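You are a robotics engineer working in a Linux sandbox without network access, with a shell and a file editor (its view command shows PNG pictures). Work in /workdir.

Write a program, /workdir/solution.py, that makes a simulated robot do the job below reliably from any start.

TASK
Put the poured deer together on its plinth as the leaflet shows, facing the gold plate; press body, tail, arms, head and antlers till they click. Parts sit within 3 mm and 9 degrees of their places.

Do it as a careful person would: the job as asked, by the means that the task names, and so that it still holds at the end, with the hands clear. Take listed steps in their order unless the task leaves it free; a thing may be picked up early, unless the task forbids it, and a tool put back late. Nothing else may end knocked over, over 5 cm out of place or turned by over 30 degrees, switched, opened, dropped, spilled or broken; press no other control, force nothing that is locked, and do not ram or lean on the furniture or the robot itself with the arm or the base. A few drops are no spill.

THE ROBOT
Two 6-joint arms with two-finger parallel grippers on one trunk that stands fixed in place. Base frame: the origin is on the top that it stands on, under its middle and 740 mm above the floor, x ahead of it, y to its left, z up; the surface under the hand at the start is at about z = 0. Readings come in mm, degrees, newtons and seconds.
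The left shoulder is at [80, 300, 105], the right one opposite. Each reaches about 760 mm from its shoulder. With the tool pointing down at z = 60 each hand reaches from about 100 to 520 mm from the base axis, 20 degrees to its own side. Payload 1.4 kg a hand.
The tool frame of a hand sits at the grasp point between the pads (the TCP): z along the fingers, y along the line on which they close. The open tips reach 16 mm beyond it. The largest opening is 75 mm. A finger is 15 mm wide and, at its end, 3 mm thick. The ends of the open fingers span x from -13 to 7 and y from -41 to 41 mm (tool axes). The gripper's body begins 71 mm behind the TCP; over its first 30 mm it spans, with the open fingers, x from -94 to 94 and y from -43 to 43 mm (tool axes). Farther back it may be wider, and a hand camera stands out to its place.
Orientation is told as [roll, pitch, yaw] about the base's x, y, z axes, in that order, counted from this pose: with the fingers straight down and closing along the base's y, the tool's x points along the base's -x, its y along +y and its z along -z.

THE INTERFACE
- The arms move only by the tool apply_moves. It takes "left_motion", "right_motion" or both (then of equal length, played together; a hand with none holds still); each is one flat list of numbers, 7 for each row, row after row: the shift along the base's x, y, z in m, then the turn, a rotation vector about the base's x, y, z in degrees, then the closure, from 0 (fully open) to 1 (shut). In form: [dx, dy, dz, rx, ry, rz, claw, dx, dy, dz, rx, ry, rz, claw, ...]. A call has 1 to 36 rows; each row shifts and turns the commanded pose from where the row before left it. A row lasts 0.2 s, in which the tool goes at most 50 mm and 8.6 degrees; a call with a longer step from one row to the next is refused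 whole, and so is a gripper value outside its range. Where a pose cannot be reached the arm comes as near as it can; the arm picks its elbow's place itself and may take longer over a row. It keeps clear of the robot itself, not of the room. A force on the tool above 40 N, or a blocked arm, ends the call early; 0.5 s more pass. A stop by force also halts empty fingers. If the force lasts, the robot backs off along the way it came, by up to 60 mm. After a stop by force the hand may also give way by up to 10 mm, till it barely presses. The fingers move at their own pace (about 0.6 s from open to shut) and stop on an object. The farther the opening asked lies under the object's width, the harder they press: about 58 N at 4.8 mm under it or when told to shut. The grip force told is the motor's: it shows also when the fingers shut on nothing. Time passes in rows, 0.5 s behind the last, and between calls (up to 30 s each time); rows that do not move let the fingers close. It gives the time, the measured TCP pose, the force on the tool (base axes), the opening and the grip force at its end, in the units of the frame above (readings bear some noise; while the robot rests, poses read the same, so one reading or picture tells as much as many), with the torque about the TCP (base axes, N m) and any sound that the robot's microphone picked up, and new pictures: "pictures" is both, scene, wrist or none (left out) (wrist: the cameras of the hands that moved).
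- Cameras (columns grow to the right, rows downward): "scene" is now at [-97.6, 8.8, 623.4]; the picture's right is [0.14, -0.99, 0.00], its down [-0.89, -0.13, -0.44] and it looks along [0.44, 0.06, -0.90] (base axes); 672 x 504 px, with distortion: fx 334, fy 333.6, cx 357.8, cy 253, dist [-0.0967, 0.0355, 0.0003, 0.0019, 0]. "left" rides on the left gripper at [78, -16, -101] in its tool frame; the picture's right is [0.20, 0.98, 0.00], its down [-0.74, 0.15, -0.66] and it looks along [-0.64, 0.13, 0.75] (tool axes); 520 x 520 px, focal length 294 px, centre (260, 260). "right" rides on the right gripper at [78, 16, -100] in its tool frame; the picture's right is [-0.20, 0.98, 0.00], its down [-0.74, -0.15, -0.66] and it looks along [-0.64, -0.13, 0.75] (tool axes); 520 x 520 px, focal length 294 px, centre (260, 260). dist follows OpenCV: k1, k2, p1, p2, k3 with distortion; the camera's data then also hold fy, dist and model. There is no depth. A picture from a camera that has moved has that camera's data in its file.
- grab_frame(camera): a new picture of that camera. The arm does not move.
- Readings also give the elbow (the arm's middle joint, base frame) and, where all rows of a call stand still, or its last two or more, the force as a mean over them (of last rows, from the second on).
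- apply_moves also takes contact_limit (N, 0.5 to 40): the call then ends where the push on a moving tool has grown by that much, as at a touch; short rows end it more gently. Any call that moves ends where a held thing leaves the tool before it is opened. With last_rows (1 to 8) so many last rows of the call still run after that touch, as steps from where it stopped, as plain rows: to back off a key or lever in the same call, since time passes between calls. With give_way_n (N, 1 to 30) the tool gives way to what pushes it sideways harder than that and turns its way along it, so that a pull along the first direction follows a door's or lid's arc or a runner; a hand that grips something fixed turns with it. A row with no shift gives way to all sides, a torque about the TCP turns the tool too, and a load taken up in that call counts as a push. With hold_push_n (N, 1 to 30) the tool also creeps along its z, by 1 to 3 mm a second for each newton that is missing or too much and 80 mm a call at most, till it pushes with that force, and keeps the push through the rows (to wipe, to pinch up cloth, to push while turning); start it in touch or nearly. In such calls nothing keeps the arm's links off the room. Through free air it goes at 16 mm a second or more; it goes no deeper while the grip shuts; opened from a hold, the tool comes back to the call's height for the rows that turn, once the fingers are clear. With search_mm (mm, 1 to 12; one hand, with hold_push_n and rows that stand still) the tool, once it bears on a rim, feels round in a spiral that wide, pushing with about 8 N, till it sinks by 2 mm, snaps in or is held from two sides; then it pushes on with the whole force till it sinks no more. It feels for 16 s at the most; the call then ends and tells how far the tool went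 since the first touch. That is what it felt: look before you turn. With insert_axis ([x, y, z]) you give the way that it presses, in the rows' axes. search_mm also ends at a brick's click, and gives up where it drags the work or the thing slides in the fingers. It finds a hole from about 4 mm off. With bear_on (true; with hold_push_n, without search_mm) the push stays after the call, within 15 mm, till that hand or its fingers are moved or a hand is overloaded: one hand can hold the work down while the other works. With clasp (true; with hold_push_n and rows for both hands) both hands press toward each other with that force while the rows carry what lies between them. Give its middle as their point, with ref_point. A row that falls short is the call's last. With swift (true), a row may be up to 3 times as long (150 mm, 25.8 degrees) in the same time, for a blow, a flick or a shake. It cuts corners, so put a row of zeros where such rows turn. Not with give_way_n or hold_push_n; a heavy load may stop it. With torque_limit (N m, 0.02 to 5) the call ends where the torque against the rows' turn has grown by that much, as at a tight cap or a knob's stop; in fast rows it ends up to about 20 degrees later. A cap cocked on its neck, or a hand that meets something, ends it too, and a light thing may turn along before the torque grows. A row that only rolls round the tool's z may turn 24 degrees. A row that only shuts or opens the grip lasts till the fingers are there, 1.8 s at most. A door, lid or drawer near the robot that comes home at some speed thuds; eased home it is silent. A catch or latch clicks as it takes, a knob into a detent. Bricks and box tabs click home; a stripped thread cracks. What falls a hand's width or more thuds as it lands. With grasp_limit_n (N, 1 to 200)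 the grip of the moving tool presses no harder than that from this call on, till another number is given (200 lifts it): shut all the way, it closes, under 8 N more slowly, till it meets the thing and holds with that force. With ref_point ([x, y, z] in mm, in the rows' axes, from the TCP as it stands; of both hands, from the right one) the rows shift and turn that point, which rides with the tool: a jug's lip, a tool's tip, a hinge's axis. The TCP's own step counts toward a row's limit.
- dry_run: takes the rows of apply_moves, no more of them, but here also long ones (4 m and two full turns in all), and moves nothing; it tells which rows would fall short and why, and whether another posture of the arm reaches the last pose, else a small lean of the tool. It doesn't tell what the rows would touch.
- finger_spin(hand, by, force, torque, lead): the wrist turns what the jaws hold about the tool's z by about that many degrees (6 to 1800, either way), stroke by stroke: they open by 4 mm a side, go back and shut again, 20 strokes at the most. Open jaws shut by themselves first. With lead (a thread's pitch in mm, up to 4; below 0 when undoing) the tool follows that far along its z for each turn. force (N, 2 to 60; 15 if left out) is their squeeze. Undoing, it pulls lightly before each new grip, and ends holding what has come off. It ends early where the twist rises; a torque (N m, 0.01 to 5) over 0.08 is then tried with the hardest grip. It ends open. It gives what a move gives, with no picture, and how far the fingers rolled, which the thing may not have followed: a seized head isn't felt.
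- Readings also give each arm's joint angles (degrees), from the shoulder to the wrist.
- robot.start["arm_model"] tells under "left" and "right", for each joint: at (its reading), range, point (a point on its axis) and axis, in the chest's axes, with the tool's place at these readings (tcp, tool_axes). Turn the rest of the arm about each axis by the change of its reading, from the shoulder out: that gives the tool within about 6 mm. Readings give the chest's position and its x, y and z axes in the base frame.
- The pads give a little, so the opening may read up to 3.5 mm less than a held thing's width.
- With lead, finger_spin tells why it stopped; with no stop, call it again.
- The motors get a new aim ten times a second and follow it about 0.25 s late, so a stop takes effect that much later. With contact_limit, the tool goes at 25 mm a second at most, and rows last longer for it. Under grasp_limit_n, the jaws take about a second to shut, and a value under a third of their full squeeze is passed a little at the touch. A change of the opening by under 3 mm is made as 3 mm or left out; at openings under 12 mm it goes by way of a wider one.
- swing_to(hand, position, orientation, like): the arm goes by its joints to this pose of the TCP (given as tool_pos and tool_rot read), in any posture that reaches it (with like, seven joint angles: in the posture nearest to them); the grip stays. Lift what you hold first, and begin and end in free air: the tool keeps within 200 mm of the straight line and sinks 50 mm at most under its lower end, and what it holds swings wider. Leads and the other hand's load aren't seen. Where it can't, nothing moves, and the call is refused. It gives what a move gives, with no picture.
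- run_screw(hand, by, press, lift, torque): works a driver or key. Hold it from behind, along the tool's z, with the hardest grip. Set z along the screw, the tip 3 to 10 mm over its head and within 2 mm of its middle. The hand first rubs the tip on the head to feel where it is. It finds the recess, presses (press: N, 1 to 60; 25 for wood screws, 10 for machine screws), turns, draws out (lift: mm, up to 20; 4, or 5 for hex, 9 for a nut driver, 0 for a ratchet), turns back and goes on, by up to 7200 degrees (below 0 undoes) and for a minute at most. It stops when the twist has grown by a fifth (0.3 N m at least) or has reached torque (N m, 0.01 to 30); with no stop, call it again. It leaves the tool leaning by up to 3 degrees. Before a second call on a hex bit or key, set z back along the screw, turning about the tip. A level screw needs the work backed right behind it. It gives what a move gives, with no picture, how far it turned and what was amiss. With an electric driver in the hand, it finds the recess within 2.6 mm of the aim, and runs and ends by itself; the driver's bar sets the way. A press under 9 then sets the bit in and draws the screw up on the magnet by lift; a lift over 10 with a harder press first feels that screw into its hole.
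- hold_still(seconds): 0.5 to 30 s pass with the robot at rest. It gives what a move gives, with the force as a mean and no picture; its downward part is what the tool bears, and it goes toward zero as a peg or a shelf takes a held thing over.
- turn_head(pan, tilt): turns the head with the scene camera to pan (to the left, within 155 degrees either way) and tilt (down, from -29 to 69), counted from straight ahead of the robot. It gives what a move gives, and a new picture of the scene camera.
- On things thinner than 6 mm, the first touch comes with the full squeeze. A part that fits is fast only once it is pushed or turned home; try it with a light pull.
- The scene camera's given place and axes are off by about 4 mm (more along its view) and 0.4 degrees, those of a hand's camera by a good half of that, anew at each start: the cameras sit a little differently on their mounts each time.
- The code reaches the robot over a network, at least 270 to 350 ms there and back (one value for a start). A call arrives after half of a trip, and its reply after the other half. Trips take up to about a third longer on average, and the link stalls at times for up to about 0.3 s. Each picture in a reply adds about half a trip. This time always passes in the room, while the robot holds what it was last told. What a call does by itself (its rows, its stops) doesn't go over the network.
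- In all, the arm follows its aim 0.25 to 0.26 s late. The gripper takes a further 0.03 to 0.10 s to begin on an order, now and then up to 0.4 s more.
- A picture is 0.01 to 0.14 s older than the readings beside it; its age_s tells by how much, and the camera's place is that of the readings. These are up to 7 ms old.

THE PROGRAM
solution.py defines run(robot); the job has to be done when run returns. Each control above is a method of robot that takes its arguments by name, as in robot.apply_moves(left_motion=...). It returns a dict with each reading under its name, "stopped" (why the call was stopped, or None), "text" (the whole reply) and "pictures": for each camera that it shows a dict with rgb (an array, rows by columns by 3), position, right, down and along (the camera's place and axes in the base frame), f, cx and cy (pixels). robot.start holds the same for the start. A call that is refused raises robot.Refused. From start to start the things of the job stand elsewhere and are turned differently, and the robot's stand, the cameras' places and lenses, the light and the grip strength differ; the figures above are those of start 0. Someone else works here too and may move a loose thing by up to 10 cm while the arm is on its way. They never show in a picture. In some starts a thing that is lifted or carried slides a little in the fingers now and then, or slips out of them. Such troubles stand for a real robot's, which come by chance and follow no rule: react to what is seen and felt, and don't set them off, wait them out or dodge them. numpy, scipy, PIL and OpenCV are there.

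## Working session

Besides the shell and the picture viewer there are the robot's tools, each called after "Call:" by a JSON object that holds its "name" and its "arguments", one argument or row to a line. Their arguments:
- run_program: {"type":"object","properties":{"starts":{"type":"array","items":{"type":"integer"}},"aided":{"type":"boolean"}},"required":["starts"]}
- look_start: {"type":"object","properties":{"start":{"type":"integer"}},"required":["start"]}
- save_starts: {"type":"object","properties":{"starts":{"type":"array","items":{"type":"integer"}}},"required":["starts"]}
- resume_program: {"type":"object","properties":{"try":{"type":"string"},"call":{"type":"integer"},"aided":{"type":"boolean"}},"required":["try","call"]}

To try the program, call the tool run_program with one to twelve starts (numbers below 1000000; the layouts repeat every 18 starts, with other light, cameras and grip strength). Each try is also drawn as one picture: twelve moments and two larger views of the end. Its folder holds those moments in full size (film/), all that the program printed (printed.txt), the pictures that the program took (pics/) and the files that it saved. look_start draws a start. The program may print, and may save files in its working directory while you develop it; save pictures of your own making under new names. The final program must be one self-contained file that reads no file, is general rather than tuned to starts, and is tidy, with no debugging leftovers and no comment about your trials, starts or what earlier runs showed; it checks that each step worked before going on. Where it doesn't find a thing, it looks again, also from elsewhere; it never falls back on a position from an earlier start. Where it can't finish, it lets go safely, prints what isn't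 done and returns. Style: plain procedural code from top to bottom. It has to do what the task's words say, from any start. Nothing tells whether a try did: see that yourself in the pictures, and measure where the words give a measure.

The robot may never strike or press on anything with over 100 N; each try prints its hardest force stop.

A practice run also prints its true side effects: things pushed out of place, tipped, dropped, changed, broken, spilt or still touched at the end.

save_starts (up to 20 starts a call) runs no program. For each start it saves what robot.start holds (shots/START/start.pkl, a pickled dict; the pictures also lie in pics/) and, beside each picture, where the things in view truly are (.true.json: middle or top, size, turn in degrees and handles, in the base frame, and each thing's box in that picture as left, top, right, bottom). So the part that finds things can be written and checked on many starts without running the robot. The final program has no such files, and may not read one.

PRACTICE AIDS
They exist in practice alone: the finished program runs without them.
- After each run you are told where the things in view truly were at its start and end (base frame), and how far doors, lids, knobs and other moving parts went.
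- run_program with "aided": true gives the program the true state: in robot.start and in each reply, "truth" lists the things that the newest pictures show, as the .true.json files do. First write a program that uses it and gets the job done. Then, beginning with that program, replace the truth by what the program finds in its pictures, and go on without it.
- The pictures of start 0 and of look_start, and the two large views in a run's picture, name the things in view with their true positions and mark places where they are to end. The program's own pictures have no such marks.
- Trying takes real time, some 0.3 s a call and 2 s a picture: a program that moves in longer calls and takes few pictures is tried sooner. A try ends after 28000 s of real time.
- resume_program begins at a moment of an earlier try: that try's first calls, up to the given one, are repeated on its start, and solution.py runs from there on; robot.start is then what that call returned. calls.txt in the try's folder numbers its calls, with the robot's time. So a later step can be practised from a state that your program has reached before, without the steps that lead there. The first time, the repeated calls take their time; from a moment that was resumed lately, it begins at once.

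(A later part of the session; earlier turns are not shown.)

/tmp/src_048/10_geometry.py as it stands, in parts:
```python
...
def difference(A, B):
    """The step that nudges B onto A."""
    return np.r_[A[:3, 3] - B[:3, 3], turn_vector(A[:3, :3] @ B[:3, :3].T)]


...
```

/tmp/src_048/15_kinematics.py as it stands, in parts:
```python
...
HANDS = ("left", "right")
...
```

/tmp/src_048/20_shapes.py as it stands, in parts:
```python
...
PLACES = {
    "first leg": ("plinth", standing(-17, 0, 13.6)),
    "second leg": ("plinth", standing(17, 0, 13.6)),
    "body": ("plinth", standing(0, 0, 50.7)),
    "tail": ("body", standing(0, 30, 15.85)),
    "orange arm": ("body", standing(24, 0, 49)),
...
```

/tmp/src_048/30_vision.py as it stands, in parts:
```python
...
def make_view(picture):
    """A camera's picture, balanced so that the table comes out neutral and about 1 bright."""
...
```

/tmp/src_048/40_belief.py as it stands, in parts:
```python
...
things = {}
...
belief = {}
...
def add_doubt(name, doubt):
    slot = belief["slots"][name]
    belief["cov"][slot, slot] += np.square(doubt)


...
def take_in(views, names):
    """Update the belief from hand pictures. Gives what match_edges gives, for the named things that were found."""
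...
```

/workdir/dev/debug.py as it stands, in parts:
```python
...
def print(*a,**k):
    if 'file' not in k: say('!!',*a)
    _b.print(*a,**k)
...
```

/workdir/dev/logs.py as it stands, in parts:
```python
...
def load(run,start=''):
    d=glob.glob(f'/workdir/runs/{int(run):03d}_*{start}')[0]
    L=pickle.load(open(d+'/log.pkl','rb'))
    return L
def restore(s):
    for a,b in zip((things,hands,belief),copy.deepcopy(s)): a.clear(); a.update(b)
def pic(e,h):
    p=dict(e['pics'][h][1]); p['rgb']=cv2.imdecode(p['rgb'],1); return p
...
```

```bash
cd /workdir; cat src/60_plans.py
```

```text
# ---------------------------------------------------------------- choosing how to bring a part

BACK_OFF, FINGER_GAP, LIFT, FIRM_PUSH = 28, 3.5, 15, 32
SHOVE, SHOVING_WIDTH = 65, 5
ELBOW, AMPLE_BEND, LEAST_BEND = 2, 44, 30  # a nearly straight arm can't be steered finely
TOLLS = {None: 5.0, "rack": 8.0, "hand": 6.0}
GOOD_ENOUGH = (6.5, 12, 16, 20, 23)  # costs under which no wider search for a plan is worth while

impasses = {hand: [] for hand in HANDS}


def room_at(hand, q):
    """How far true joint angles are from the arm's limits, and from those at which it could not go on."""
    apart = [np.linalg.norm(q - impasse, axis=-1) / 2 for impasse in impasses[hand]]
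    return np.minimum.reduce([joint_room(q - arm_error(hand)[ZEROS]), *apart])


def tightness(room, gap):
    """The cost of working with so many degrees to the joints' stops and so many mm to other things."""
    costs = np.maximum(12 - room, 0) ** 2 / 40 + 4 * np.maximum(3.5 - room, 0)
    costs = costs + np.maximum(4 - gap, 0) ** 2 / 5 + 12 * np.maximum(0.5 - gap, 0)
    return np.where((room > -1) & (gap > -0.8), costs, np.inf)


def crowding(hand, q, width):
    """The cost of coming so near to the robot's own parts, the other arm being parked, that it may not go there."""
    gap = gaps_to_robot(hand, q, width, PARKED)
    return np.where(gap > -2, np.maximum(14 - gap, 0) ** 2 / 20, np.inf)


def lift_for(name):
    """How far a part has to be lifted to come free."""
    return MOUTH[kind_of(name)] + 6 if things[name]["on"] in things else LIFT


def grounded(name):
    """A part's pose; where it lies on the table, without the error in its height."""
    lowest = apply(pose_of(name), SHAPES[name]["corners"])[:, 2].min()
    return raised(pose_of(name), -lowest if lowest < 2.5 else 0)


def stance_costs(hand, name, poses, grasps, widths, lift, wanted=True):
    """What it costs to take or leave a part at each of the poses with each wanted grasp; inf where that can't be done."""
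    costs = np.full((len(poses), len(grasps)), np.inf)
    T = np.array(poses)[:, None] @ grasps[None]
    lowest = T[..., 2, 3] + 15 * T[..., 2, 2] - np.abs(T[..., 2, 1]) * (widths / 2 + FINGER_GAP)
    k, g = np.nonzero((T[..., 2, 2] < 0.1) & (lowest > 1) & wanted)
    T = T[k, g]
    q = np.stack([joints_at(hand, S) for S in (T, raised(T, lift), backed(T, BACK_OFF / 2), backed(T, BACK_OFF))], 1)
    room, gap, crowd, around = room_at(hand, q).min(1), np.full(len(T), 25.0), np.zeros(len(T)), poses_without(name)
    for station, finger_gap in ((0, FINGER_GAP), (1, 0), (2, FINGER_GAP), (3, FINGER_GAP), (0, 0)):
        left = np.flatnonzero(np.isfinite(tightness(room, gap) + crowd))
        for some in (left[i:i + 2000] for i in range(0, len(left), 2000)):
            stance = hand, q[some, station], widths[g[some]] + 2 * finger_gap
            gap[some] = np.minimum(gap[some], gaps_to_things(padded(arm_balls(*stance)), around, 8))
            crowd[some] = np.maximum(crowd[some], crowding(*stance))
    tilt, stretch = np.degrees(np.arccos(np.clip(-T[:, 2, 2], -1, 1))), np.maximum(AMPLE_BEND - q[:, 1, ELBOW], 0)
    costs[k, g] = tightness(room, gap) + crowd + (tilt / 45) ** 2 + stretch ** 2 / 20
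    return costs


def pressing_costs(hand, name, grasps):
    """What speaks against pressing a part home with each grasp: an arm that can't bear it, or a pinch far from the peg."""
    q, point = joints_at(hand, pose_of(PLACES[name][0]) @ PLACES[name][1] @ grasps), np.linalg.inv(grasps)[:, :3, 3]
    bent = q + np.clip(0.8 * FIRM_PUSH * push_torques(hand, q, point) / JOINT_SPRINGS, -MOST_LAG, MOST_LAG)
    hindered = crowding(hand, bent, 20) + np.maximum(3 - room_at(hand, bent), 0) / 2
    aside = np.linalg.norm((grasps @ (-1.5, 0, 9, 1))[:, :2], axis=1)
    return np.maximum(FIRM_PUSH - hardest_push(hand, q, point), 0) / 3 + np.minimum(hindered, 10) + np.maximum(aside - 12, 0)


def final_costs(hand, name, grasps, widths, early=True):
    """The poses on its host in which a part may be let go (early: before it clicks), and what each costs with each grasp."""
    (host, pose), kind = PLACES[name], kind_of(name)
    poses = [pose @ standing(0, 0, 0, yaw) for yaw in range(0, 360 if kind == "leg" else 1, 15)]
    if early and kind != "leg":
        poses.append(raised(pose, CATCH.get(kind, 2.5)))
    costs = stance_costs(hand, name, [pose_of(host) @ pose for pose in poses], grasps, widths, MOUTH[kind] + 6)
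    if kind in CATCH:
        possible = np.flatnonzero(np.isfinite(costs[0]))
        costs[0, possible] += pressing_costs(hand, name, grasps[possible]) if len(possible) else 0
    if kind != "leg":
        costs[1:] += 2.5
    return poses, costs


def space_around(name, spots):
    """How far each of the spots [n, 3] is from the other things and from the arms' feet."""
    gaps = np.min([distance_to(thing, apply(inverse(pose), spots)) for thing, pose in poses_without(name).items()], axis=0)
    return np.minimum(gaps, np.hypot(spots[:, 0] - 60, np.abs(spots[:, 1]) - 300) - 70)


def free_spots(name):
    """Clear spots on the table: one between the arms and one before each."""
    grid = np.array(list(product(range(150, 440, 15), range(-390, 400, 15), [20])), float)
    gaps = space_around(name, grid)
    needed = np.abs(SHAPES[name]["corners"][:, :2]).max() + 15
    spots = [np.argmax(np.minimum(gaps, needed + 50) - 0.25 * np.linalg.norm(grid[:, :2] - wish, axis=1))
             for wish in ((240, 0), (300, 200), (300, -200))]
    return [grid[i, :2] for i in dict.fromkeys(spots) if gaps[i] > needed]


def waiting_poses(name):
    """Where a part can be put down for a new grasp: pairs of a carrier and a pose on it."""
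    ups = {"arm": RESTS["arm"], "antler": RESTS["antler"], "tail": []}.get(kind_of(name), [UP])
    if "lay" in things[name] and all(angle_between(things[name]["lay"], up) > 20 for up in ups):
        ups = [*ups, things[name]["lay"]]
    poses = [(None, standing(*spot, 0, yaw) @ rest_pose(name, up))
             for up in ups for spot in free_spots(name) for yaw in range(0, 360, min(20 * len(ups), 40))]
    if kind_of(name) in PEGGED:
        poses += [("rack", pose) for pose in free_posts(name)]
    return poses


def passing_costs(giver, grasps, widths, giving, taking):
    """What it costs to pass a part from each of the grasps giving to each of the grasps taking, as far as the hands go."""
    costs = np.full((len(giving), len(taking)), np.inf)
    between = np.linalg.inv(grasps[giving])[:, None] @ grasps[taking][None]
    a, b = np.nonzero(between[..., 2, 2] < 0.5)
    shut = padded(hand_balls(other(giver), 0))
    spread = hand_balls(other(giver), 1) - hand_balls(other(giver), 0)
    gap = np.full(len(a), 25.0)
    for giver_back, taker_back in ((0, 0), (0, 14), (14, 0)):
        left = np.flatnonzero(gap > 1.5)
        for some in (left[i:i + 2000] for i in range(0, len(left), 2000)):
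            T = raised(backed(between[a[some], b[some]], taker_back), giver_back)
            balls = shut + (widths[taking[b[some]], None, None] + 2 * FINGER_GAP * (giver_back == 0)) * spread
            gap[some] = np.minimum(gap[some], gaps_to_hand(carried(T, balls), widths[giving[a[some]]] + 2 * FINGER_GAP * (giver_back > 0)))
    costs[a, b] = np.where(gap > 1.5, tightness(90, gap - 1), np.inf)
    return costs


@cache
def meeting_candidates():
    chance, T = np.random.default_rng(0), np.tile(np.eye(4), (20000, 1, 1))
    T[:, :3, :3] = Rotation.random(len(T), random_state=chance).as_matrix()
    T[:, :3, 3] = chance.uniform((170, -200, 70), (480, 200, 300), (len(T), 3))
    return T


def meeting_pose(name, giver, holds, widths):
    """A pose of the part at which both hands can work freely; holds and widths are the giver's, then the taker's."""
    poses, room = meeting_candidates(), np.full(len(meeting_candidates()), 25.0)
    pair = list(zip((giver, other(giver)), holds, widths))
    for (hand, grasp, _), back in product(pair, (0, 45)):
        room = np.minimum(room, room_at(hand, joints_at(hand, backed(poses @ grasp, back))))
        poses, room = poses[room > 6], room[room > 6]
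    poses, room = poses[:600], room[:600]
    if not len(poses):
        return None
    gap, around = np.full(len(poses), 30.0), poses_without(name)
    for (hand, grasp, width), (partner, its_grasp, its_width) in (pair, pair[::-1]):
        for back in (0, 45):
            stance = hand, joints_at(hand, backed(poses @ grasp, back)), width + 2 * FINGER_GAP
            balls = padded(arm_balls(*stance))
            apart = gaps_to_arm(balls[:, -15:], partner, joints_at(partner, poses @ its_grasp), its_width)
            gap = np.minimum.reduce([gap, gaps_to_things(balls, around, 30), gaps_to_robot(*stance, PARKED) - 15, apart + 10])
    over = np.min([np.linalg.norm(poses[:, :2, 3] - pose[:2, 3], axis=1) for pose in around.values()], axis=0)
    costs = np.where(gap > 12, -room / 8 - gap / 12 + poses[:, 2, 3] / 120 - np.minimum(over, 90) / 90, np.inf)
    return poses[costs.argmin()] if np.isfinite(costs.min()) else None


def cheapest(costs, count):
    order = np.argsort(costs)[:count]
    return order[np.isfinite(costs[order])]


def shunning_costs(hand, grasps, shunned):
    """Grasps that are like those of plans that failed cost more."""
    turns = [np.linalg.norm((grasps - plan["grasp"])[:, :3, :3], axis=(1, 2)) for plan in shunned if plan["hand"] == hand and "width" in plan]
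    return sum(4.0 * np.exp(-(turned_by / 0.7) ** 2) for turned_by in turns)


def misfit(name, pose=None):
    """How far a part is from its place: mm aside, mm too high, and degrees."""
    pose = pose_of(name) if pose is None else pose
    step = difference(pose, pose_of(PLACES[name][0]) @ PLACES[name][1])
    angle = angle_between(pose[:3, 2], UP) if kind_of(name) == "leg" else np.linalg.norm(step[3:])
    return np.hypot(*step[:2]), step[2], angle


def sits_in_place(name):
    """Tells whether a part is so far in its place that it would stay there, at its catch if it has one."""
    if PLACES[name][0] not in things:
        return False
    aside, high, angle = misfit(name)
    return aside < 3 and -3 < high < CATCH.get(kind_of(name), 2) + 2.6 and angle < 15


def plan_press(name, shunned):
    """The best hand and grasp for pressing home a part that stands in its place."""
    grasps, widths, dislike = grasps_of(name)
    costs = np.array([stance_costs(hand, name, [pose_of(name)], grasps, widths, -misfit(name)[1])[0] + dislike
                      + 2 * pressing_costs(hand, name, grasps) + shunning_costs(hand, grasps, shunned) for hand in HANDS])
    side, number = np.unravel_index(costs.argmin(), costs.shape)
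    if np.isfinite(costs.min()):
        return {"hand": HANDS[side], "grasp": grasps[number], "width": widths[number], "cost": costs.min()}
    return None


@lru_cache(maxsize=2)
def passing_table(name, giver):
    """What passing a part costs, by the taker's grasp and the giver's, as far as worked out. The last grasp is the held one."""
    return np.full((len(grasps_of(name)[0]) + 1,) * 2, np.nan, np.float32)


def fill_passing_table(name, giver, grasps, widths, giving, taking):
    table = passing_table(name, giver)
    giving = giving[np.isnan(table[np.ix_(taking, giving)]).any(0)]
    for some in (giving[i:i + 200] for i in range(0, len(giving), 200)):
        cells = np.ix_(taking, some)
        table[cells] = np.fmax(table[cells], passing_costs(giver, grasps, widths, some, taking).T)


def move_costs(ends, stays, tolls, passes, dislike):
    """For each hand, move and grasp: what it costs to bring the part home by way of that move.

    The moves are, in this order: to the ends of the way, to the stops on it, and into each grasp of the other hand.
    Also gives what the rest costs for a hand that takes a grasp.
    """
    costs = ends
    for _ in range(5):
        ahead = {hand: costs[hand].min(0) + dislike[hand] for hand in HANDS}
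        after = np.min([(stays[hand] + ahead[hand]).min(1) for hand in HANDS], axis=0) + tolls
        passed = {hand: passes[hand] + (ahead[other(hand)][:, None] + TOLLS["hand"]).astype(np.float32) for hand in HANDS}
        costs = {hand: np.vstack([ends[hand], stays[hand] + after[:, None], np.fmin(passed[hand], np.inf)], dtype=np.float32) for hand in HANDS}
    return costs, {hand: costs[hand].min(0) + dislike[hand] for hand in HANDS}


def best_start(costs):
    """The hand and the number of the grasp that cost least."""
    hand = min(HANDS, key=lambda hand: costs[hand].min())
    return hand, costs[hand].argmin()


def plan_carry(name, shunned):
    """The cheapest way to bring a part to its place. Gives its first carry: hand, grasp, and where the part goes next."""
    grasps, widths, dislike = grasps_of(name)
    holder, stops = things[name]["on"], waiting_poses(name)
    grasps, widths = np.concatenate([grasps, [inverse(things[name]["pose"])]]), np.r_[widths, things[name].get("width", 0)]
    dislike = {hand: np.r_[dislike, np.inf] + shunning_costs(hand, grasps, shunned) for hand in HANDS}
    start, ends, stays, passes = {}, {}, {}, {}
    for hand in HANDS:
        if holder in HANDS:
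            start[hand] = np.r_[np.full(len(grasps) - 1, np.inf), 0 if hand == holder else np.inf]
        else:
            start[hand] = stance_costs(hand, name, [grounded(name)], grasps, widths, lift_for(name))[0] + dislike[hand]
        finals, ends[hand] = final_costs(hand, name, grasps, widths)
        ends[hand] += shunning_costs(hand, grasps, shunned)
        stays[hand], passes[hand] = np.full((len(stops), len(grasps)), np.inf), passing_table(name, hand)
        passes[hand][:, -1] = np.nan
    moves = [(PLACES[name][0], pose) for pose in finals] + stops
    tolls, depth = np.array([TOLLS[on] for on, _ in stops]), 0

    for _ in range(40):
        costs, ahead = move_costs(ends, stays, tolls, passes, dislike)
        totals = {hand: start[hand] + costs[hand].min(0) for hand in HANDS}
        least = min(total.min() for total in totals.values())
        if depth < len(GOOD_ENOUGH) and least > GOOD_ENOUGH[depth]:
            for hand in HANDS:
                if depth < 2:
                    wanted = np.isfinite(start[hand]) | np.isfinite(ahead[hand]) | (depth > 0)
                    stays[hand] = stance_costs(hand, name, [pose_of(on) @ pose for on, pose in stops], grasps, widths, LIFT, wanted)
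                if depth > 0:
                    takers = cheapest(ahead[other(hand)], 40 if depth < 3 else 300)
                    fill_passing_table(name, hand, grasps, widths, np.arange(len(grasps) - 1), takers)
                fill_passing_table(name, hand, grasps, widths, cheapest(start[hand], 80), cheapest(ahead[other(hand)], 400))
            depth += 1
            continue
        if not np.isfinite(least):
            break
        (hand, number), way = best_start(totals), []
        while len(way) < 6:
            move = costs[hand][:, number].argmin()
            way.append({"hand": hand, "grasp": grasps[number], "width": widths[number], "cost": least})
            if move < len(moves):
                way[-1].update(to=moves[move][0], pose=moves[move][1])
                if move < len(finals):
                    return way[0]
                hand, number = best_start({each: stays[each][move - len(finals)] + ahead[each] for each in HANDS})
                continue
            pair = [number, move - len(moves)]
            meeting = meeting_pose(name, hand, grasps[pair], widths[pair])
            if meeting is None:
                alike = [np.linalg.norm((grasps - grasps[g])[:, :3, :3], axis=(1, 2)) < 0.35 for g in pair]
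                passes[hand][np.ix_(alike[1], alike[0])] = np.inf
                break
            hand, number = other(hand), pair[1]
            way[-1].update(to=hand, pose=meeting, hold=grasps[number], span=widths[number])
    return None


def shoving_cost(name, pose, shift):
    """What speaks against pushing a part by a shift: things in its way, and a new place that is cramped or far off."""
    points, end = apply(pose, skin(name)[::12]), middle_of(name, pose) + shift
    gaps = [space_around(name, points + share * shift).min() for share in np.linspace(0, 1, 7)]
    far = min(np.linalg.norm((end - arm_base(hand))[:2]) for hand in HANDS)
    return max(min(gaps[0], 4) - min(gaps), 0) + (max(70 - gaps[-1], 0) + max(far - 360, 0) + max(170 - end[0], 0)) / 6


def shoving_poses(name, pose, ahead, chance):
    """Poses of the tool in a part's frame, with the fingertips just behind it as it goes ahead, and what speaks against each."""
    middle, R = middle_of(name, pose), Rotation.random(12000, random_state=chance).as_matrix()
    back, aside, high = chance.uniform((0, -8, 0), (55, 8, 1), (len(R), 3)).T
    T = np.tile(np.eye(4), (len(R), 1, 1))
    T[:, :3, :3], T[:, :3, 3] = R, middle - back[:, None] * ahead + aside[:, None] * np.cross(UP, ahead) - R @ FINGERTIPS[:3]
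    T[:, 2, 3] += 4 + high * (1.7 * middle[2] - 4) - middle[2]
    fit, fingers = np.flatnonzero(R[:, 2, 2] < -0.15), hand_balls("left", SHOVING_WIDTH + 2 * FINGER_GAP)[:ON_FINGERS]
    for S, least, most in ((T, 3, 8), (frame(16 * ahead) @ T, -99, -1.5), (backed(T, BACK_OFF / 2), 3, 99), (backed(T, BACK_OFF), 3, 99)):
        balls = carried(inverse(pose) @ S[fit], fingers)
        gaps = (distance_to(name, balls[..., :3].reshape(-1, 3)).reshape(-1, ON_FINGERS) - balls[..., 3]).min(1)
        fit = fit[(least < gaps) & (gaps < most)]
    return inverse(pose) @ T[fit], (2 * np.abs(R[:, :, 1] @ ahead) + np.abs(aside) / 5 + 3 * np.abs(high - 0.35))[fit]


def plan_shove(name, shunned):
    """The best way to push a part that can't be taken hold of to a better place, or None."""
    pose, chance, best = grounded(name), np.random.default_rng(len(shunned)), {"cost": np.inf}
    for ahead in sorted(ring(0, 1, n=18), key=lambda ahead: shoving_cost(name, pose, SHOVE * ahead)):
        least = shoving_cost(name, pose, SHOVE * ahead) + sum(3 * max(plan["shift"] @ ahead / SHOVE, 0) for plan in shunned if "shift" in plan)
        if least > best["cost"]:
            continue
        grasps, dislike = shoving_poses(name, pose, ahead, chance)
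        stations = [frame(share * SHOVE * ahead) @ pose for share in (0, 0.33, 0.67, 1)]
        for hand in HANDS if len(grasps) else ():
            costs = least + dislike + stance_costs(hand, name, stations, grasps, np.full(len(grasps), SHOVING_WIDTH), 5).max(0)
            if costs.min() < best["cost"]:
                best = {"hand": hand, "grasp": grasps[costs.argmin()], "shift": SHOVE * ahead, "cost": costs.min()}
    return best if "hand" in best else None


def assembly_cost(plinth):
    """What it would cost to bring home the parts that are hard to reach, with the plinth at that pose."""
    as_they_are, cost = dict(things), 0
    things["plinth"] = {"on": None, "pose": plinth}
    for name, (host, pose) in PLACES.items():
        if kind_of(name) in CATCH:
            grasps, widths, dislike = grasps_of(name)
            cost += min(20, *((final_costs(hand, name, grasps, widths, early=False)[1] + dislike).min() for hand in HANDS))
        things[name] = {"on": host, "pose": pose}
    things.clear()
    things.update(as_they_are)
    return cost


def plan_plinth():
    """Where the arms can hardly build on the plinth as it stands: a carry that shifts and turns it a little. Else None."""
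    grasps, widths, _ = grasps_of("plinth")
    start, around = pose_of("plinth"), poses_without("plinth")
    rim = np.c_[ring(8, 53), np.zeros(48)]
    least_gap = min(gaps_to_things(carried(start[None], rim + (0, 0, 22, 0)), around, 30)[0], 20)
    taking = {hand: stance_costs(hand, "plinth", [start], grasps, widths, LIFT)[0] for hand in HANDS}
    best, least = None, assembly_cost(start) - 6
    for angle, yaw in product(range(0, 360, 45), (-22, 0, 22)) if least > 8 else ():
        pose = frame(about(2, angle) @ (38, 0, 0)) @ start @ standing(0, 0, 0, yaw)
        if gaps_to_things(carried(pose[None], rim + (0, 0, 22, 0)), around, 30)[0] < least_gap:
            continue
        costs = np.array([taking[hand] + stance_costs(hand, "plinth", [pose], grasps, widths, LIFT)[0] for hand in HANDS])
        cost = assembly_cost(pose) + costs.min() / 2 if np.isfinite(costs.min()) else np.inf
        if cost < least:
            side, number = np.unravel_index(costs.argmin(), costs.shape)
            best, least = {"hand": HANDS[side], "grasp": grasps[number], "width": widths[number], "to": None, "pose": pose}, cost
    return best
```

```bash
cd /workdir; cat > dev/collar.py <<'P'
exec(open('/workdir/dev/logs.py').read())
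import os
for d in sys.argv[1:]:
    L=pickle.load(open(d+'/log.pkl','rb')); out=[]
    for e in L:
        th=e['after'][0]
        if 'collar' not in th or th['collar']['on']!='body' or 'collar' not in e['met']: continue
        restore(e['before'])
        if things['collar']['on']!='body': continue
        stage='H' if things['head']['on']=='body' else 'h' if things['head']['on'] in HANDS else '-'
        views={h:make_view(pic(e,h)) for h in e['pics']}
        add_doubt('collar',(0.5,0.5,0.3,0.5,0.5,10))
        met=take_in(views,[n for n in things if n!='leaflet']+list(HANDS))
        s=belief['slots']['collar'][5]
        sd=np.sqrt(belief['cov'][s,s])
        if sd<2.0: out.append(f"{e['call']}{stage}:{difference(things['collar']['pose'],PLACES['collar'][1])[5]:.1f}({sd:.1f})")
    print(os.path.basename(d),' '.join(out),flush=True)
P
export OMP_NUM_THREADS=1 OPENBLAS_NUM_THREADS=1; cat dev/base.py | head -30; time python dev/collar.py runs/047_start309 runs/047_start300
```

```text
import pickle,sys,json,time,glob,os
for f in sorted(glob.glob('/workdir/src/*.py')): exec(compile(open(f).read(),f,'exec'))
exec(open('/workdir/dev/util.py').read())
np.set_printoptions(precision=2, suppress=True, linewidth=180)
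047_start309 416-:-0.8(0.5) 443-:-1.0(1.1) 445-:-2.2(1.0) 447-:-1.4(0.9) 452h:-1.6(0.9) 454h:-1.2(0.9) 456h:-0.8(1.0) 462h:-0.3(0.8) 481H:-5.6(1.1) 544H:-5.9(1.1) 544H:-5.8(1.0) 547H:-5.6(0.8) 547H:-5.7(0.8) 552H:-5.6(0.9) 552H:-5.5(0.9) 560H:-6.4(0.9) 563H:-6.2(1.3) 608H:-6.1(1.4) 610H:-5.8(1.3) 616H:-4.6(1.3) 618H:-5.1(1.3) 625H:-4.5(1.3) 628H:-4.8(1.7)
047_start300 406-:0.2(0.6) 427h:2.1(1.6) 466H:0.9(1.8) 471H:0.9(1.5) 478H:0.6(1.5) 562H:-0.5(1.2) 564H:-0.2(1.3) 568H:0.6(1.3) 575H:0.2(1.3) 582H:0.8(1.4) 585H:0.1(1.7)
real	1m17.027s
user	1m16.509s
sys	0m0.356s
```

```bash
cd /workdir; cat src/75_looking.py
```

```text
# ---------------------------------------------------------------- looking

ON_TABLE = ("rack", "plinth", "body", "head", "first leg", "second leg", "collar", "orange arm", "green arm")
IN_RACK = ("gold antler", "blue antler", "tail")
SIGHT, SEEN_WELL, SEEN_CLEARLY, LEAST_MERIT = 330, 0.6, 0.9, 0.33
HELD_DOUBT = np.array([1, 0.4, 1, 2, 3, 2])
POST_DOUBT = np.array([0.5, 0.5, 0.3, 3, 3, 3])
SLID_DOUBT = np.array([4, 0.5, 4, 3, 7, 3])
MOVED_DOUBT = np.array([3, 3, 0, 0, 0, 3])
FALLEN_DOUBT = np.array([2.5, 2.5, 2.5, 6, 6, 6])
SWEEP = ((430, 120), (560, 380), (300, 380), (110, 470), (190, 320), (110, 110),
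         (110, -110), (190, -320), (110, -470), (300, -380), (560, -380), (430, -120))

backdrop = {}


@cache
def view_candidates(aside):
    """Turns of a camera, each with a downward ray that passes above the fingers in its picture, and a distance factor."""
    chance, count = np.random.default_rng(0), 60000
    R = Rotation.random(count, random_state=chance).as_matrix()
    spots = np.c_[chance.uniform((-0.55, -0.3), (0.55, 0), (count, 2)) * aside + (0, -0.33), np.ones(count)]
    rays = np.einsum("nij,nj->ni", R, spots / np.linalg.norm(spots, axis=1, keepdims=True))
    down = rays[:, 2] < -0.2
    return R[down], rays[down], chance.uniform(1, 1.8, down.sum())


def viewing_joints(hand, point, distance, dislike, subjects=(), partner_at=()):
    """Joint angles at which a hand's camera has a free view of the point, from a direction that is little disliked."""
    R, rays, far = view_candidates(len(partner_at) > 0)
    cameras = np.tile(np.eye(4), (len(rays), 1, 1))
    cameras[:, :3, :3], cameras[:, :3, 3] = R, point - rays * distance * far[:, None]
    tools = cameras @ inverse(hands[hand]["mount"])
    q = joints_at(hand, tools)
    room, partner = room_at(hand, q), other(hand)
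    costs = dislike(rays) + 2.5 * far + np.abs(q - joints_now(hand)).max(1) / 200 - np.minimum(room, 20) / 40
    if not any(map(has_fallen, subjects)):
        costs += np.maximum(ABOVE_ALL - (tools @ FINGERTIPS)[:, 2], 0) / 25
    order = cheapest(np.where(room > 6, costs, np.inf), 2400)
    for some in (order[i:i + 200] for i in range(0, len(order), 200)):
        some = some[free_gaps(hand, q[some], hands[hand]["width"]) > 14]
        if not len(some):
            continue
        balls = padded(arm_balls(hand, q[some], hands[hand]["width"]))
        sight = point - rays[some, None] * np.arange(24, 130, 5)[:, None]
        sight = np.concatenate([sight, np.full(sight.shape[:2] + (1,), 3.0)], -1)
        gaps = gaps_to_things(sight, poses_without(*subjects))
        gaps = np.minimum(gaps, gaps_to_arm(sight, partner, joints_now(partner)[None], hands[partner]["width"]))
        for angles in partner_at:
            for part, margin in ((balls[:, :ON_FINGERS], 26), (balls[:, ON_FINGERS:], 34)):
                gaps = np.minimum(gaps, gaps_to_arm(part, partner, angles[None], hands[partner]["width"] + 2 * FINGER_GAP) - margin)
        if (gaps > 0).any():
            return q[some[np.argmax(gaps > 0)]]
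    return None


def from_above(elevation):
    return lambda rays: ((np.degrees(np.arcsin(-rays[:, 2])) - elevation) / 20) ** 2


def hand_views(robot, *cameras):
    """Pictures of the hands' cameras, taken at rest."""
    reply = play(robot, **{hand + "_motion": row(hand, REST) for hand in cameras}, pictures="wrist")
    arms = {hand: {key: hands[hand][key] for key in ("read", "width")} for hand in HANDS}
    return {hand: {**make_view(reply["pictures"][hand]), "pose": pose_of((hand, "camera")), "hand": hand, "arms": arms} for hand in cameras}


def scene_view(robot):
    """A picture of the head's camera. It tells which pixels have changed, where the backdrop showed the bare table."""
    view = make_view(robot.grab_frame(camera="scene")["pictures"]["scene"])
    view["changed"] = 1
    if backdrop:
        change = np.abs(cv2.GaussianBlur(np.log((view["rgb"] + 0.1) / (backdrop["rgb"] + 0.1)), (0, 0), 1)).max(2)
        view["changed"] = np.maximum(cv2.dilate(np.clip(change / 0.04 - 1, 0, 1), np.ones((3, 3), np.uint8)), 1 - backdrop["open"])
    return view


def table_doubt(name, pose, spread):
    upright = pose[2, 2] > 0.99 and kind_of(name) not in PEGGED
    return (spread, spread, 0.05, 0.05, 0.05, 6) if upright else (spread, spread, 1.5, 5, 5, 8)


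def note_sighting(name, pose, spread=10):
    """Put a thing where it was sighted. The rack does not turn round, and parts on the plinth may hide how that is turned."""
    if name == "rack" and name in things and pose[:3, 0] @ pose_of(name)[:3, 0] < 0:
        pose = pose @ standing(0, 0, 0, 180)
    if name == "plinth" and len(stack_on(name)) > 1:
        pose = frame(pose[:3, 3], pose_of(name)[:3, :3])
    place_thing(name, None, pose, table_doubt(name, pose, spread))


def find_in(view, name, spread=10):
    """Put a thing on the table where the picture's colours best speak for it. Tells whether they do anywhere."""
    for merit, pose in sightings(view, name)[:1]:
        if merit > LEAST_MERIT:
            note_sighting(name, pose, spread)
            return True
    return False


def study(views, names=None):
    """Update the belief from hand pictures.

    Tells for each thing which of its outline points were met. A hidden thing has none, and a missing thing is left out.
    """
    eyes = [view["pose"][:3, 3] for view in views.values()]
    near = [name for name, pose in poses_without("leaflet").items() if np.linalg.norm(eyes - pose[:3, 3], axis=1).min() < SIGHT]
    names = names or near + [hand for hand in views if not held_by(hand)]
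    showing = {name for hand, view in views.items() for name, line in seen_outlines(hand, view, names).items() if len(line["pixel"]) > 22}
    met, seen = take_in(views, names), {name: np.zeros(0) for name in names if name not in showing}
    for (_, name), hits in met.items():
        seen[name] = np.r_[seen.get(name, []), hits]
    return seen


def study_rivals(views, name, earlier):
    """Study pictures with a thing as just sighted, and in the poses that it is easily mistaken in; keep what fits best."""
    before, poses, trials = copy_of_belief(), [pose_of(name)], []
    if name in ("body", "head"):
        poses.append(poses[0] @ standing(0, 0, 0, 180))
    if len(stack_on(name)) > 1:
        poses += [earlier, *(poses[0] @ standing(0, 0, 0, yaw) for yaw in (-20, 20))]
    for pose in poses:
        return_to(before)
        things[name]["pose"] = pose
        seen = study(views)
        trials.append((merit_of(seen, name), seen, copy_of_belief()))
    _, seen, after = max(trials, key=lambda trial: trial[0])
    return_to(after)
    return seen


def share_of(seen, name):
    return np.mean(seen[name]) if len(seen.get(name, ())) else 0


def merit_of(seen, name):
    """How many more points than have to be are met on the outlines of a thing and of what it bears."""
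    return sum(np.sum(seen.get(thing, 0) - SEEN_WELL) for thing in stack_on(name))


def slid_pose(views, name, seen):
    """A pose between the pads that fits the pictures clearly better than the one that a held part is believed to have, or None."""
    before, pad = copy_of_belief(), frame(PAD_SPOTS[0])
    best, to_beat, share = None, 1.12 * max(merit_of(seen, name), 0) + 2 * (name in seen), share_of(seen, name)
    for angle in (0,) if name == "tail" else (0, -16, 16, -32, 32, -48, 48):
        if share > SEEN_CLEARLY:
            break
        place_thing(name, things[name]["on"], pad @ frame(R=about(1, angle)) @ inverse(pad) @ things[name]["pose"], SLID_DOUBT)
        seen = study(views, [name])
        if merit_of(seen, name) > to_beat:
            best, to_beat, share = things[name]["pose"], merit_of(seen, name), share_of(seen, name)
        return_to(before)
    return best


def study_with_loads(views):
    """Study pictures, allowing for held parts that have slid in the fingers."""
    loads = [held_by(hand) for hand in views if held_by(hand)]
    for name in loads:
        add_doubt(name, 0.2 * HELD_DOUBT)
    before = copy_of_belief()
    seen = study(views)
    for name in loads:
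        pose = slid_pose(views, name, seen)
        if pose is not None:
            return_to(before)
            place_thing(name, things[name]["on"], pose, SLID_DOUBT / 2)
            seen = study(views)
    return seen


def look(robot, *cameras):
    """Take pictures with the hands' cameras and study them."""
    return study_with_loads(hand_views(robot, *cameras))


def expect(seen, *names):
    """Make sure that things are seen, or are hidden while what carries them is not missing."""
    for name in filter(None, names):
        if name not in seen:
            raise Trouble(f"the {name} is not where it should be")
        if not len(seen[name]) and things[name]["on"] in things:
            expect(seen, things[name]["on"])


def nearer_hand(point):
    return "left" if point[1] > 0 else "right"


def view_of(robot, point, distance, dislike, subjects=()):
    """A picture of the point from a free hand's camera, or None where neither gets a free view."""
    for hand in (nearer_hand(point), other(nearer_hand(point))):
        if held_by(hand):
            continue
        if not held_by(other(hand)):
            park(robot, other(hand))
        q = viewing_joints(hand, point, distance, dislike, subjects)
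        if q is not None and route(hand, q) is not None:
            travel(robot, hand, q)
            return hand_views(robot, hand)[hand]
    return None


def close_views(robot, name, elevations):
    """Pictures of where a thing is believed to be at the time, each from another side and from about its elevation."""
    rays = []
    for elevation in elevations:
        def dislike(options):
            return from_above(elevation)(options) + sum(4 * np.maximum(options @ ray - 0.6, 0) for ray in rays)

        point = middle_of(name, pose_of(name))
        view = view_of(robot, point, {"rack": 270, "plinth": 200}.get(name, 165), dislike, stack_on(bottom_of(name)))
        if view is None:
            return
        rays.append(unit(point - view["pose"][:3, 3]))
        yield view


def confirm(robot, name):
    """Tells whether a thing is about where it is believed to be."""
    for view in close_views(robot, name, (35, 35)):
        add_doubt(bottom_of(name), MOVED_DOUBT)
        if merit_of(study({view["hand"]: view}), name) > 0:
            return True
    return False


def inspect_on_table(robot, name):
    """Look closely at where a thing is believed to be, until two views agree on how it lies. Tells whether they do."""
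    for count, view in enumerate(close_views(robot, name, (55,) * 4)):
        before = pose_of(name)
        if not find_in(view, name):
            if count > 0:
                break
        elif merit_of(study_rivals({view["hand"]: view}, name, before), name) > 0 and lie_alike(name, before, pose_of(name)):
            return True
    return False


def inspect_in_rack(robot, name):
    """Look from several sides until one post, and one way round in it, clearly fits a part best. Tells whether one does."""
    posts = free_posts(name)
    totals = np.zeros(len(posts))
    for count, view in enumerate(close_views(robot, name, (50, 45, 35, 55))):
        views = {view["hand"]: view}
        study(views, [thing for thing in stack_on("rack") if thing != name] + [view["hand"]])
        before = copy_of_belief()
        for number, post in enumerate(posts):
            place_thing(name, "rack", post, POST_DOUBT)
            totals[number] += max(share_of(study(views, [name]), name) - 0.5, 0)
            return_to(before)
        if totals.max() > 0:
            place_thing(name, "rack", posts[totals.argmax()], POST_DOUBT)
            study(views, [name])
        if count > 0 and totals.max() > 0.55 and totals.max() - np.sort(totals)[-2] > 0.3:
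            return True
    return False


def inspect(robot, name):
    return inspect_in_rack(robot, name) if things[name]["on"] == "rack" else inspect_on_table(robot, name)


def study_again(before, views, name, pose):
    """Return to an earlier belief, put a part at pose, and study pictures taken since.

    Gives the share of the part's outline that is met in each, and the part's pose before each camera.
    """
    return_to(before)
    place_thing(name, None, pose, FALLEN_DOUBT)
    shares, poses = [], []
    for view in views:
        for hand in HANDS:
            hands[hand].update(view["arms"][hand])
        shares.append(share_of(study({view["hand"]: view}), name) or 0.35)
        poses.append(inverse(pose_of((view["hand"], "camera"))) @ pose_of(name))
    return np.array(shares), poses


def sockets_for(name):
    """Pairs of a carrier and a pose on it in which a part could stick: its own place, and the rack's free posts."""
    own = [(PLACES[name][0], raised(PLACES[name][1], CATCH.get(kind_of(name), 0)))] if name in PLACES else []
    return own + [("rack", post) for post in (free_posts(name) if kind_of(name) in PEGGED else ())]


def settle_on_pose(before, views, name):
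    """Put a fallen part as it fits the pictures best. Gives how well it fits, and its lead over other ways of lying."""
    guesses, trials = sightings_in_space(views, name, middle_of(name, pose_of(name))), []
    middle = middle_of(name, guesses[0][1])
    guesses += [(1.12, pose_of(on) @ pose) for on, pose in sockets_for(name) if np.linalg.norm(middle_of(name, pose_of(on) @ pose) - middle) < 12]
    for merit, pose in guesses:
        shares, poses = study_again(before, views, name, pose)
        buried = max(-apply(pose_of(name), SHAPES[name]["corners"])[:, 2].min() - 3, 0)
        trials.append((merit + shares.mean() - buried / 30, pose_of(name), shares, poses, copy_of_belief()))
    score, pose, shares, poses, after = max(trials, key=lambda trial: trial[0])
    return_to(after)
    lead = score - max([0] + [trial[0] for trial in trials if not lie_alike(name, pose, trial[1])])
    if name == "collar":
        vote = sum(map(bore_vote, views, poses))
        things[name]["pose"], lead = pose @ (COLLAR_OVER if vote > 0 else np.eye(4)), min(lead, abs(vote) / 8)
    return np.sort(shares)[1:].mean(), lead


def inspect_fallen(robot, name, clue):
    """Look from several sides at where a part may have fallen, until one pose alone fits the pictures. Tells whether one does.

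    The clue is the picture that suggests the place, if there is one.
    """
    before, views, fit, middle = copy_of_belief(), [], 0, middle_of(name, pose_of(name))
    points = resting_points(name, middle)
    score = -np.linalg.norm(points - middle, axis=1) / 500
    if clue:
        score += colour_shares({**clue, "evidence": evidence_for(clue, name)}, name, points, 10)

    def move_to_likeliest():
        near = (score > score.max() - 0.1) & (np.linalg.norm(points - points[score.argmax()], axis=1) < 25)
        things[name]["pose"][:3, 3] += points[near].mean(0) - middle_of(name, pose_of(name))

    move_to_likeliest()
    for view in close_views(robot, name, (55, 45, 30, 50, 25, 40, 25, 50)):
        view["evidence"] = evidence_for(view, name)
        view["shares"] = colour_shares(view, name, points, 2)
        views.append(view)
        score += view["shares"]
        if not fit:
            move_to_likeliest()
        showing = [view for view in views if view["shares"][score.argmax()] > 0.3]
        if len(views) > 2 * len(showing) + 1:
            return False
        if len(showing) > 2 and showing[-1] is view:
            fit, lead = settle_on_pose(before, showing, name)
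            if fit < 0.45 or fit > 0.9 - 0.05 * len(showing) and (lead > 0.08 or len(showing) > 5):
                break
    if fit > 0.62:
        lodge(name)
    return fit > 0.62


def lodge(name):
    """Note it if a part has fallen into its place or into a post of the rack; else note how it lies."""
    pose = pose_of(name)
    for on, socket in sockets_for(name):
        if np.linalg.norm(difference(pose, pose_of(on) @ socket) * (1, 1, 1, 0.3, 0.3, 0.3)) < 6 if on == "rack" else sits_in_place(name):
            place_thing(name, on, inverse(pose_of(on)) @ pose, HELD_DOUBT)
            things[name]["fallen"] = False
            return
    if apply(pose, SHAPES[name]["corners"])[:, 2].min() < 3:
        things[name]["lay"] = pose[2, :3]


def clues(robot, name):
    """Poses on the table near which a loose thing may be, the likeliest first, each with the picture that suggests it."""
    last = pose_of(name) if has_fallen(name) else None
    park(robot, *[hand for hand in HANDS if not held_by(hand)])
    view = scene_view(robot)
    yield from [(pose, view) for merit, pose in sightings(view, name)[:3] if merit > (0 if has_fallen(name) else LEAST_MERIT / 3)]
    if has_fallen(name):
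        yield last, None
    elif name in PLACES and backdrop or name in IN_RACK:
        return
    for x, y in SWEEP:
        close = view_of(robot, np.array([x, y, 0.0]), 200, from_above(60), [name])
        for view in (close, scene_view(robot)) if close else ():
            yield from [(pose, view) for merit, pose in sightings(view, name)[:2] if merit > LEAST_MERIT]


def seek(robot, name):
    """Find a loose thing: where it was last seen, then with the head's camera, then with the hands' all over the table."""
    last, tried = deepcopy(things.get(name, {})), []
    if name in things and not has_fallen(name):
        if inspect(robot, name):
            return
        if things[name]["on"] == "rack" and not confirm(robot, "rack"):
            seek(robot, "rack")
            if inspect(robot, name):
                return
    for pose, view in clues(robot, name):
        if all(np.linalg.norm(pose[:3, 3] - earlier) > 30 for earlier in tried):
            tried.append(pose[:3, 3].copy())
            note_sighting(name, pose)
            if inspect_fallen(robot, name, view) if has_fallen(name) else inspect(robot, name):
                return
    place_thing(name, last.get("on"), last.get("pose", standing(*SWEEP[0])), FALLEN_DOUBT)
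    if name not in PLACES or has_fallen(name):
        raise Trouble(f"the {name} is nowhere to be seen")
    mark_fallen(name)
    seek(robot, name)


def seek_with_load(robot, name):
    seek(robot, name)
    for part in [part for part in things if name == "rack" == things[part]["on"]]:
        seek(robot, part)


def seems_moved(view, name):
    """Tells whether a picture shows the bare table where a thing should be, or the thing clearly better a little way off."""
    evidence, pose = evidence_for(view, name), pose_of(name)
    gain, area, _ = colour_fit(view, evidence, name, pose, 7)
    near = [seen for merit, seen in (sightings(view, name) if gain < 0.25 * area else ())
            if merit > LEAST_MERIT and 20 < np.linalg.norm((seen - pose)[:3, 3]) < 130]
    return -np.inf < gain < max([0] + [colour_fit(view, evidence, name, seen, 1)[0] for seen in near]) - 0.15 * area


def check_table(robot, lost=None):
    """Find anew the loose things, but for a lost one, that the head's camera does not see in their places."""
    view = scene_view(robot)
    for name in [name for name in ON_TABLE if things[name]["on"] is None and name != lost and seems_moved(view, name)]:
        find_in(view, name)
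        seek_with_load(robot, name)


def link_arms(robot):
    """Let both hands' cameras see one thing at the same time, which tells how the arms stand to each other."""
    for name in ("plinth", "head", "body"):
        seek(robot, name)
        for hand in HANDS:
            def dislike(rays):
                return from_above(45)(rays) + 3 * SIDE[hand] * rays[:, 1]

            q = viewing_joints(hand, middle_of(name, pose_of(name)), 220, dislike, [name])
            if q is not None and route(hand, q) is not None:
                travel(robot, hand, q)
        views, before = hand_views(robot, *HANDS), copy_of_belief()
        if find_in(views["left"], name, 15) and len(take_in(views, [name])) == 2:
            return
        return_to(before)


def sight_all(view):
    """Put the things where a picture of the head's camera shows them."""
    things.clear()
    place_thing("leaflet", None, sighting_of_leaflet(view), np.zeros(6))
    for name in ON_TABLE:
        find_in(view, name)
    for name in IN_RACK if "rack" in things else ():
        place_thing(name, "rack", likeliest_post(view, name), POST_DOUBT)


def survey(robot):
    """Find all the things, first from afar and then from close by."""
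    backdrop.clear()
    sight_all(scene_view(robot))
    at_first = poses_without()
    park(robot, *HANDS)
    sight_all(scene_view(robot))
    for name, (seen, pose) in product(ON_TABLE, at_first.items()):
        unclaimed = all(np.linalg.norm((pose - taken)[:3, 3]) > 30 for taken in poses_without("leaflet").values())
        if name not in things and unclaimed and colour_of(seen) == colour_of(name):
            note_sighting(name, pose)
    link_arms(robot)
    for name in sorted(ON_TABLE, key=lambda name: pose_of(name)[1, 3] if name in things else np.inf):
        seek(robot, name)
    park(robot, *HANDS)
    view = scene_view(robot)
    for name in IN_RACK:
        things.pop(name, None)
    for name in IN_RACK:
        place_thing(name, "rack", likeliest_post(view, name), POST_DOUBT)
    for name in IN_RACK:
        seek(robot, name)
    park(robot, *HANDS)
    view = scene_view(robot)
    backdrop.update(rgb=view["rgb"], open=cv2.erode(open_pixels(view, pieces_without("leaflet")), np.ones((9, 9), np.uint8)))
```

```bash
cd /workdir; ls dev; cat dev/full.py; sed -n '455,486p' runs/047_start309/calls.txt | cut -c1-220; echo; wc -l runs/048_start325/calls.txt; grep -n -i "snap\|click" runs/048_start325/calls.txt | head -20
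```

```text
ba.py
base.py
bench.py
bslid.py
carve.pkl
carve.py
carve2.py
col.py
collar.py
crop.py
debug.py
drop.py
e1.py
e10.py
e11.py
e12.py
e13.py
e14.py
e2.py
e3.py
e4.py
e5.py
e5b.py
e6.py
e7.py
e8.py
e9.py
ed.py
err1.py
err2.py
final.sh
fing.pkl
fing.py
fit1.py
fit2.pkl
fit2.py
full.py
hist.py
k1.py
lib0.py
lint.py
logs.py
mk.sh
mkr.py
mont.py
mv0.py
p.sh
r1.py
r2.py
refit.py
rows.pkl
shapes.py
shove.py
show.py
sim.py
simfall.py
stats.py
t1.py
t10.py
t11.py
t12.py
t13.py
t14.py
t15.py
t16.py
t17.py
t18.py
t19.py
t2.py
t20.py
t21.py
t22.py
t23.py
t24.py
t25.py
t26.py
t27.py
t28.py
t29.py
t3.py
t30.py
t31.py
t32.py
t33.py
t34.py
t35.py
t36.py
t37.py
t38.py
t39.py
t4.py
t40.py
t5.py
t50.py
t51.py
t52.py
t6.py
t7.py
t8.py
t9.py
tfall.py
tfind.py
tile.py
tslid.py
util.py
why.py
_run=run
def run(robot):
    try: _run(_Spy(robot))
    except Exception: say(_tb.format_exc()); raise
    finally: dump()
455 1252.6 s apply_moves
456 1253.7 s apply_moves
457 1265.8 s apply_moves
458 1266.9 s apply_moves
459 1268.2 s apply_moves
460 1269.2 s apply_moves
461 1270.2 s apply_moves
462 1271.3 s apply_moves
463 1284.3 s apply_moves
464 1285.8 s apply_moves
465 1287.2 s apply_moves
466 1288.7 s apply_moves
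467 1290.2 s apply_moves
468 1291.8 s apply_moves
469 1293.3 s apply_moves
470 1294.7 s apply_moves
471 1296.2 s apply_moves
472 1297.6 s apply_moves
473 1299.1 s apply_moves
474 1306.0 s apply_moves
475 1308.0 s apply_moves
476 1309.8 s apply_moves
477 1311.7 s apply_moves
478 1313.6 s apply_moves
479 1315.4 s apply_moves
480 1318.3 s apply_moves
481 1319.3 s apply_moves
482 1322.1 s apply_moves
483 1324.4 s apply_moves
484 1325.5 s apply_moves
485 1326.8 s grab_frame
486 1334.2 s apply_moves

533 runs/048_start325/calls.txt
```

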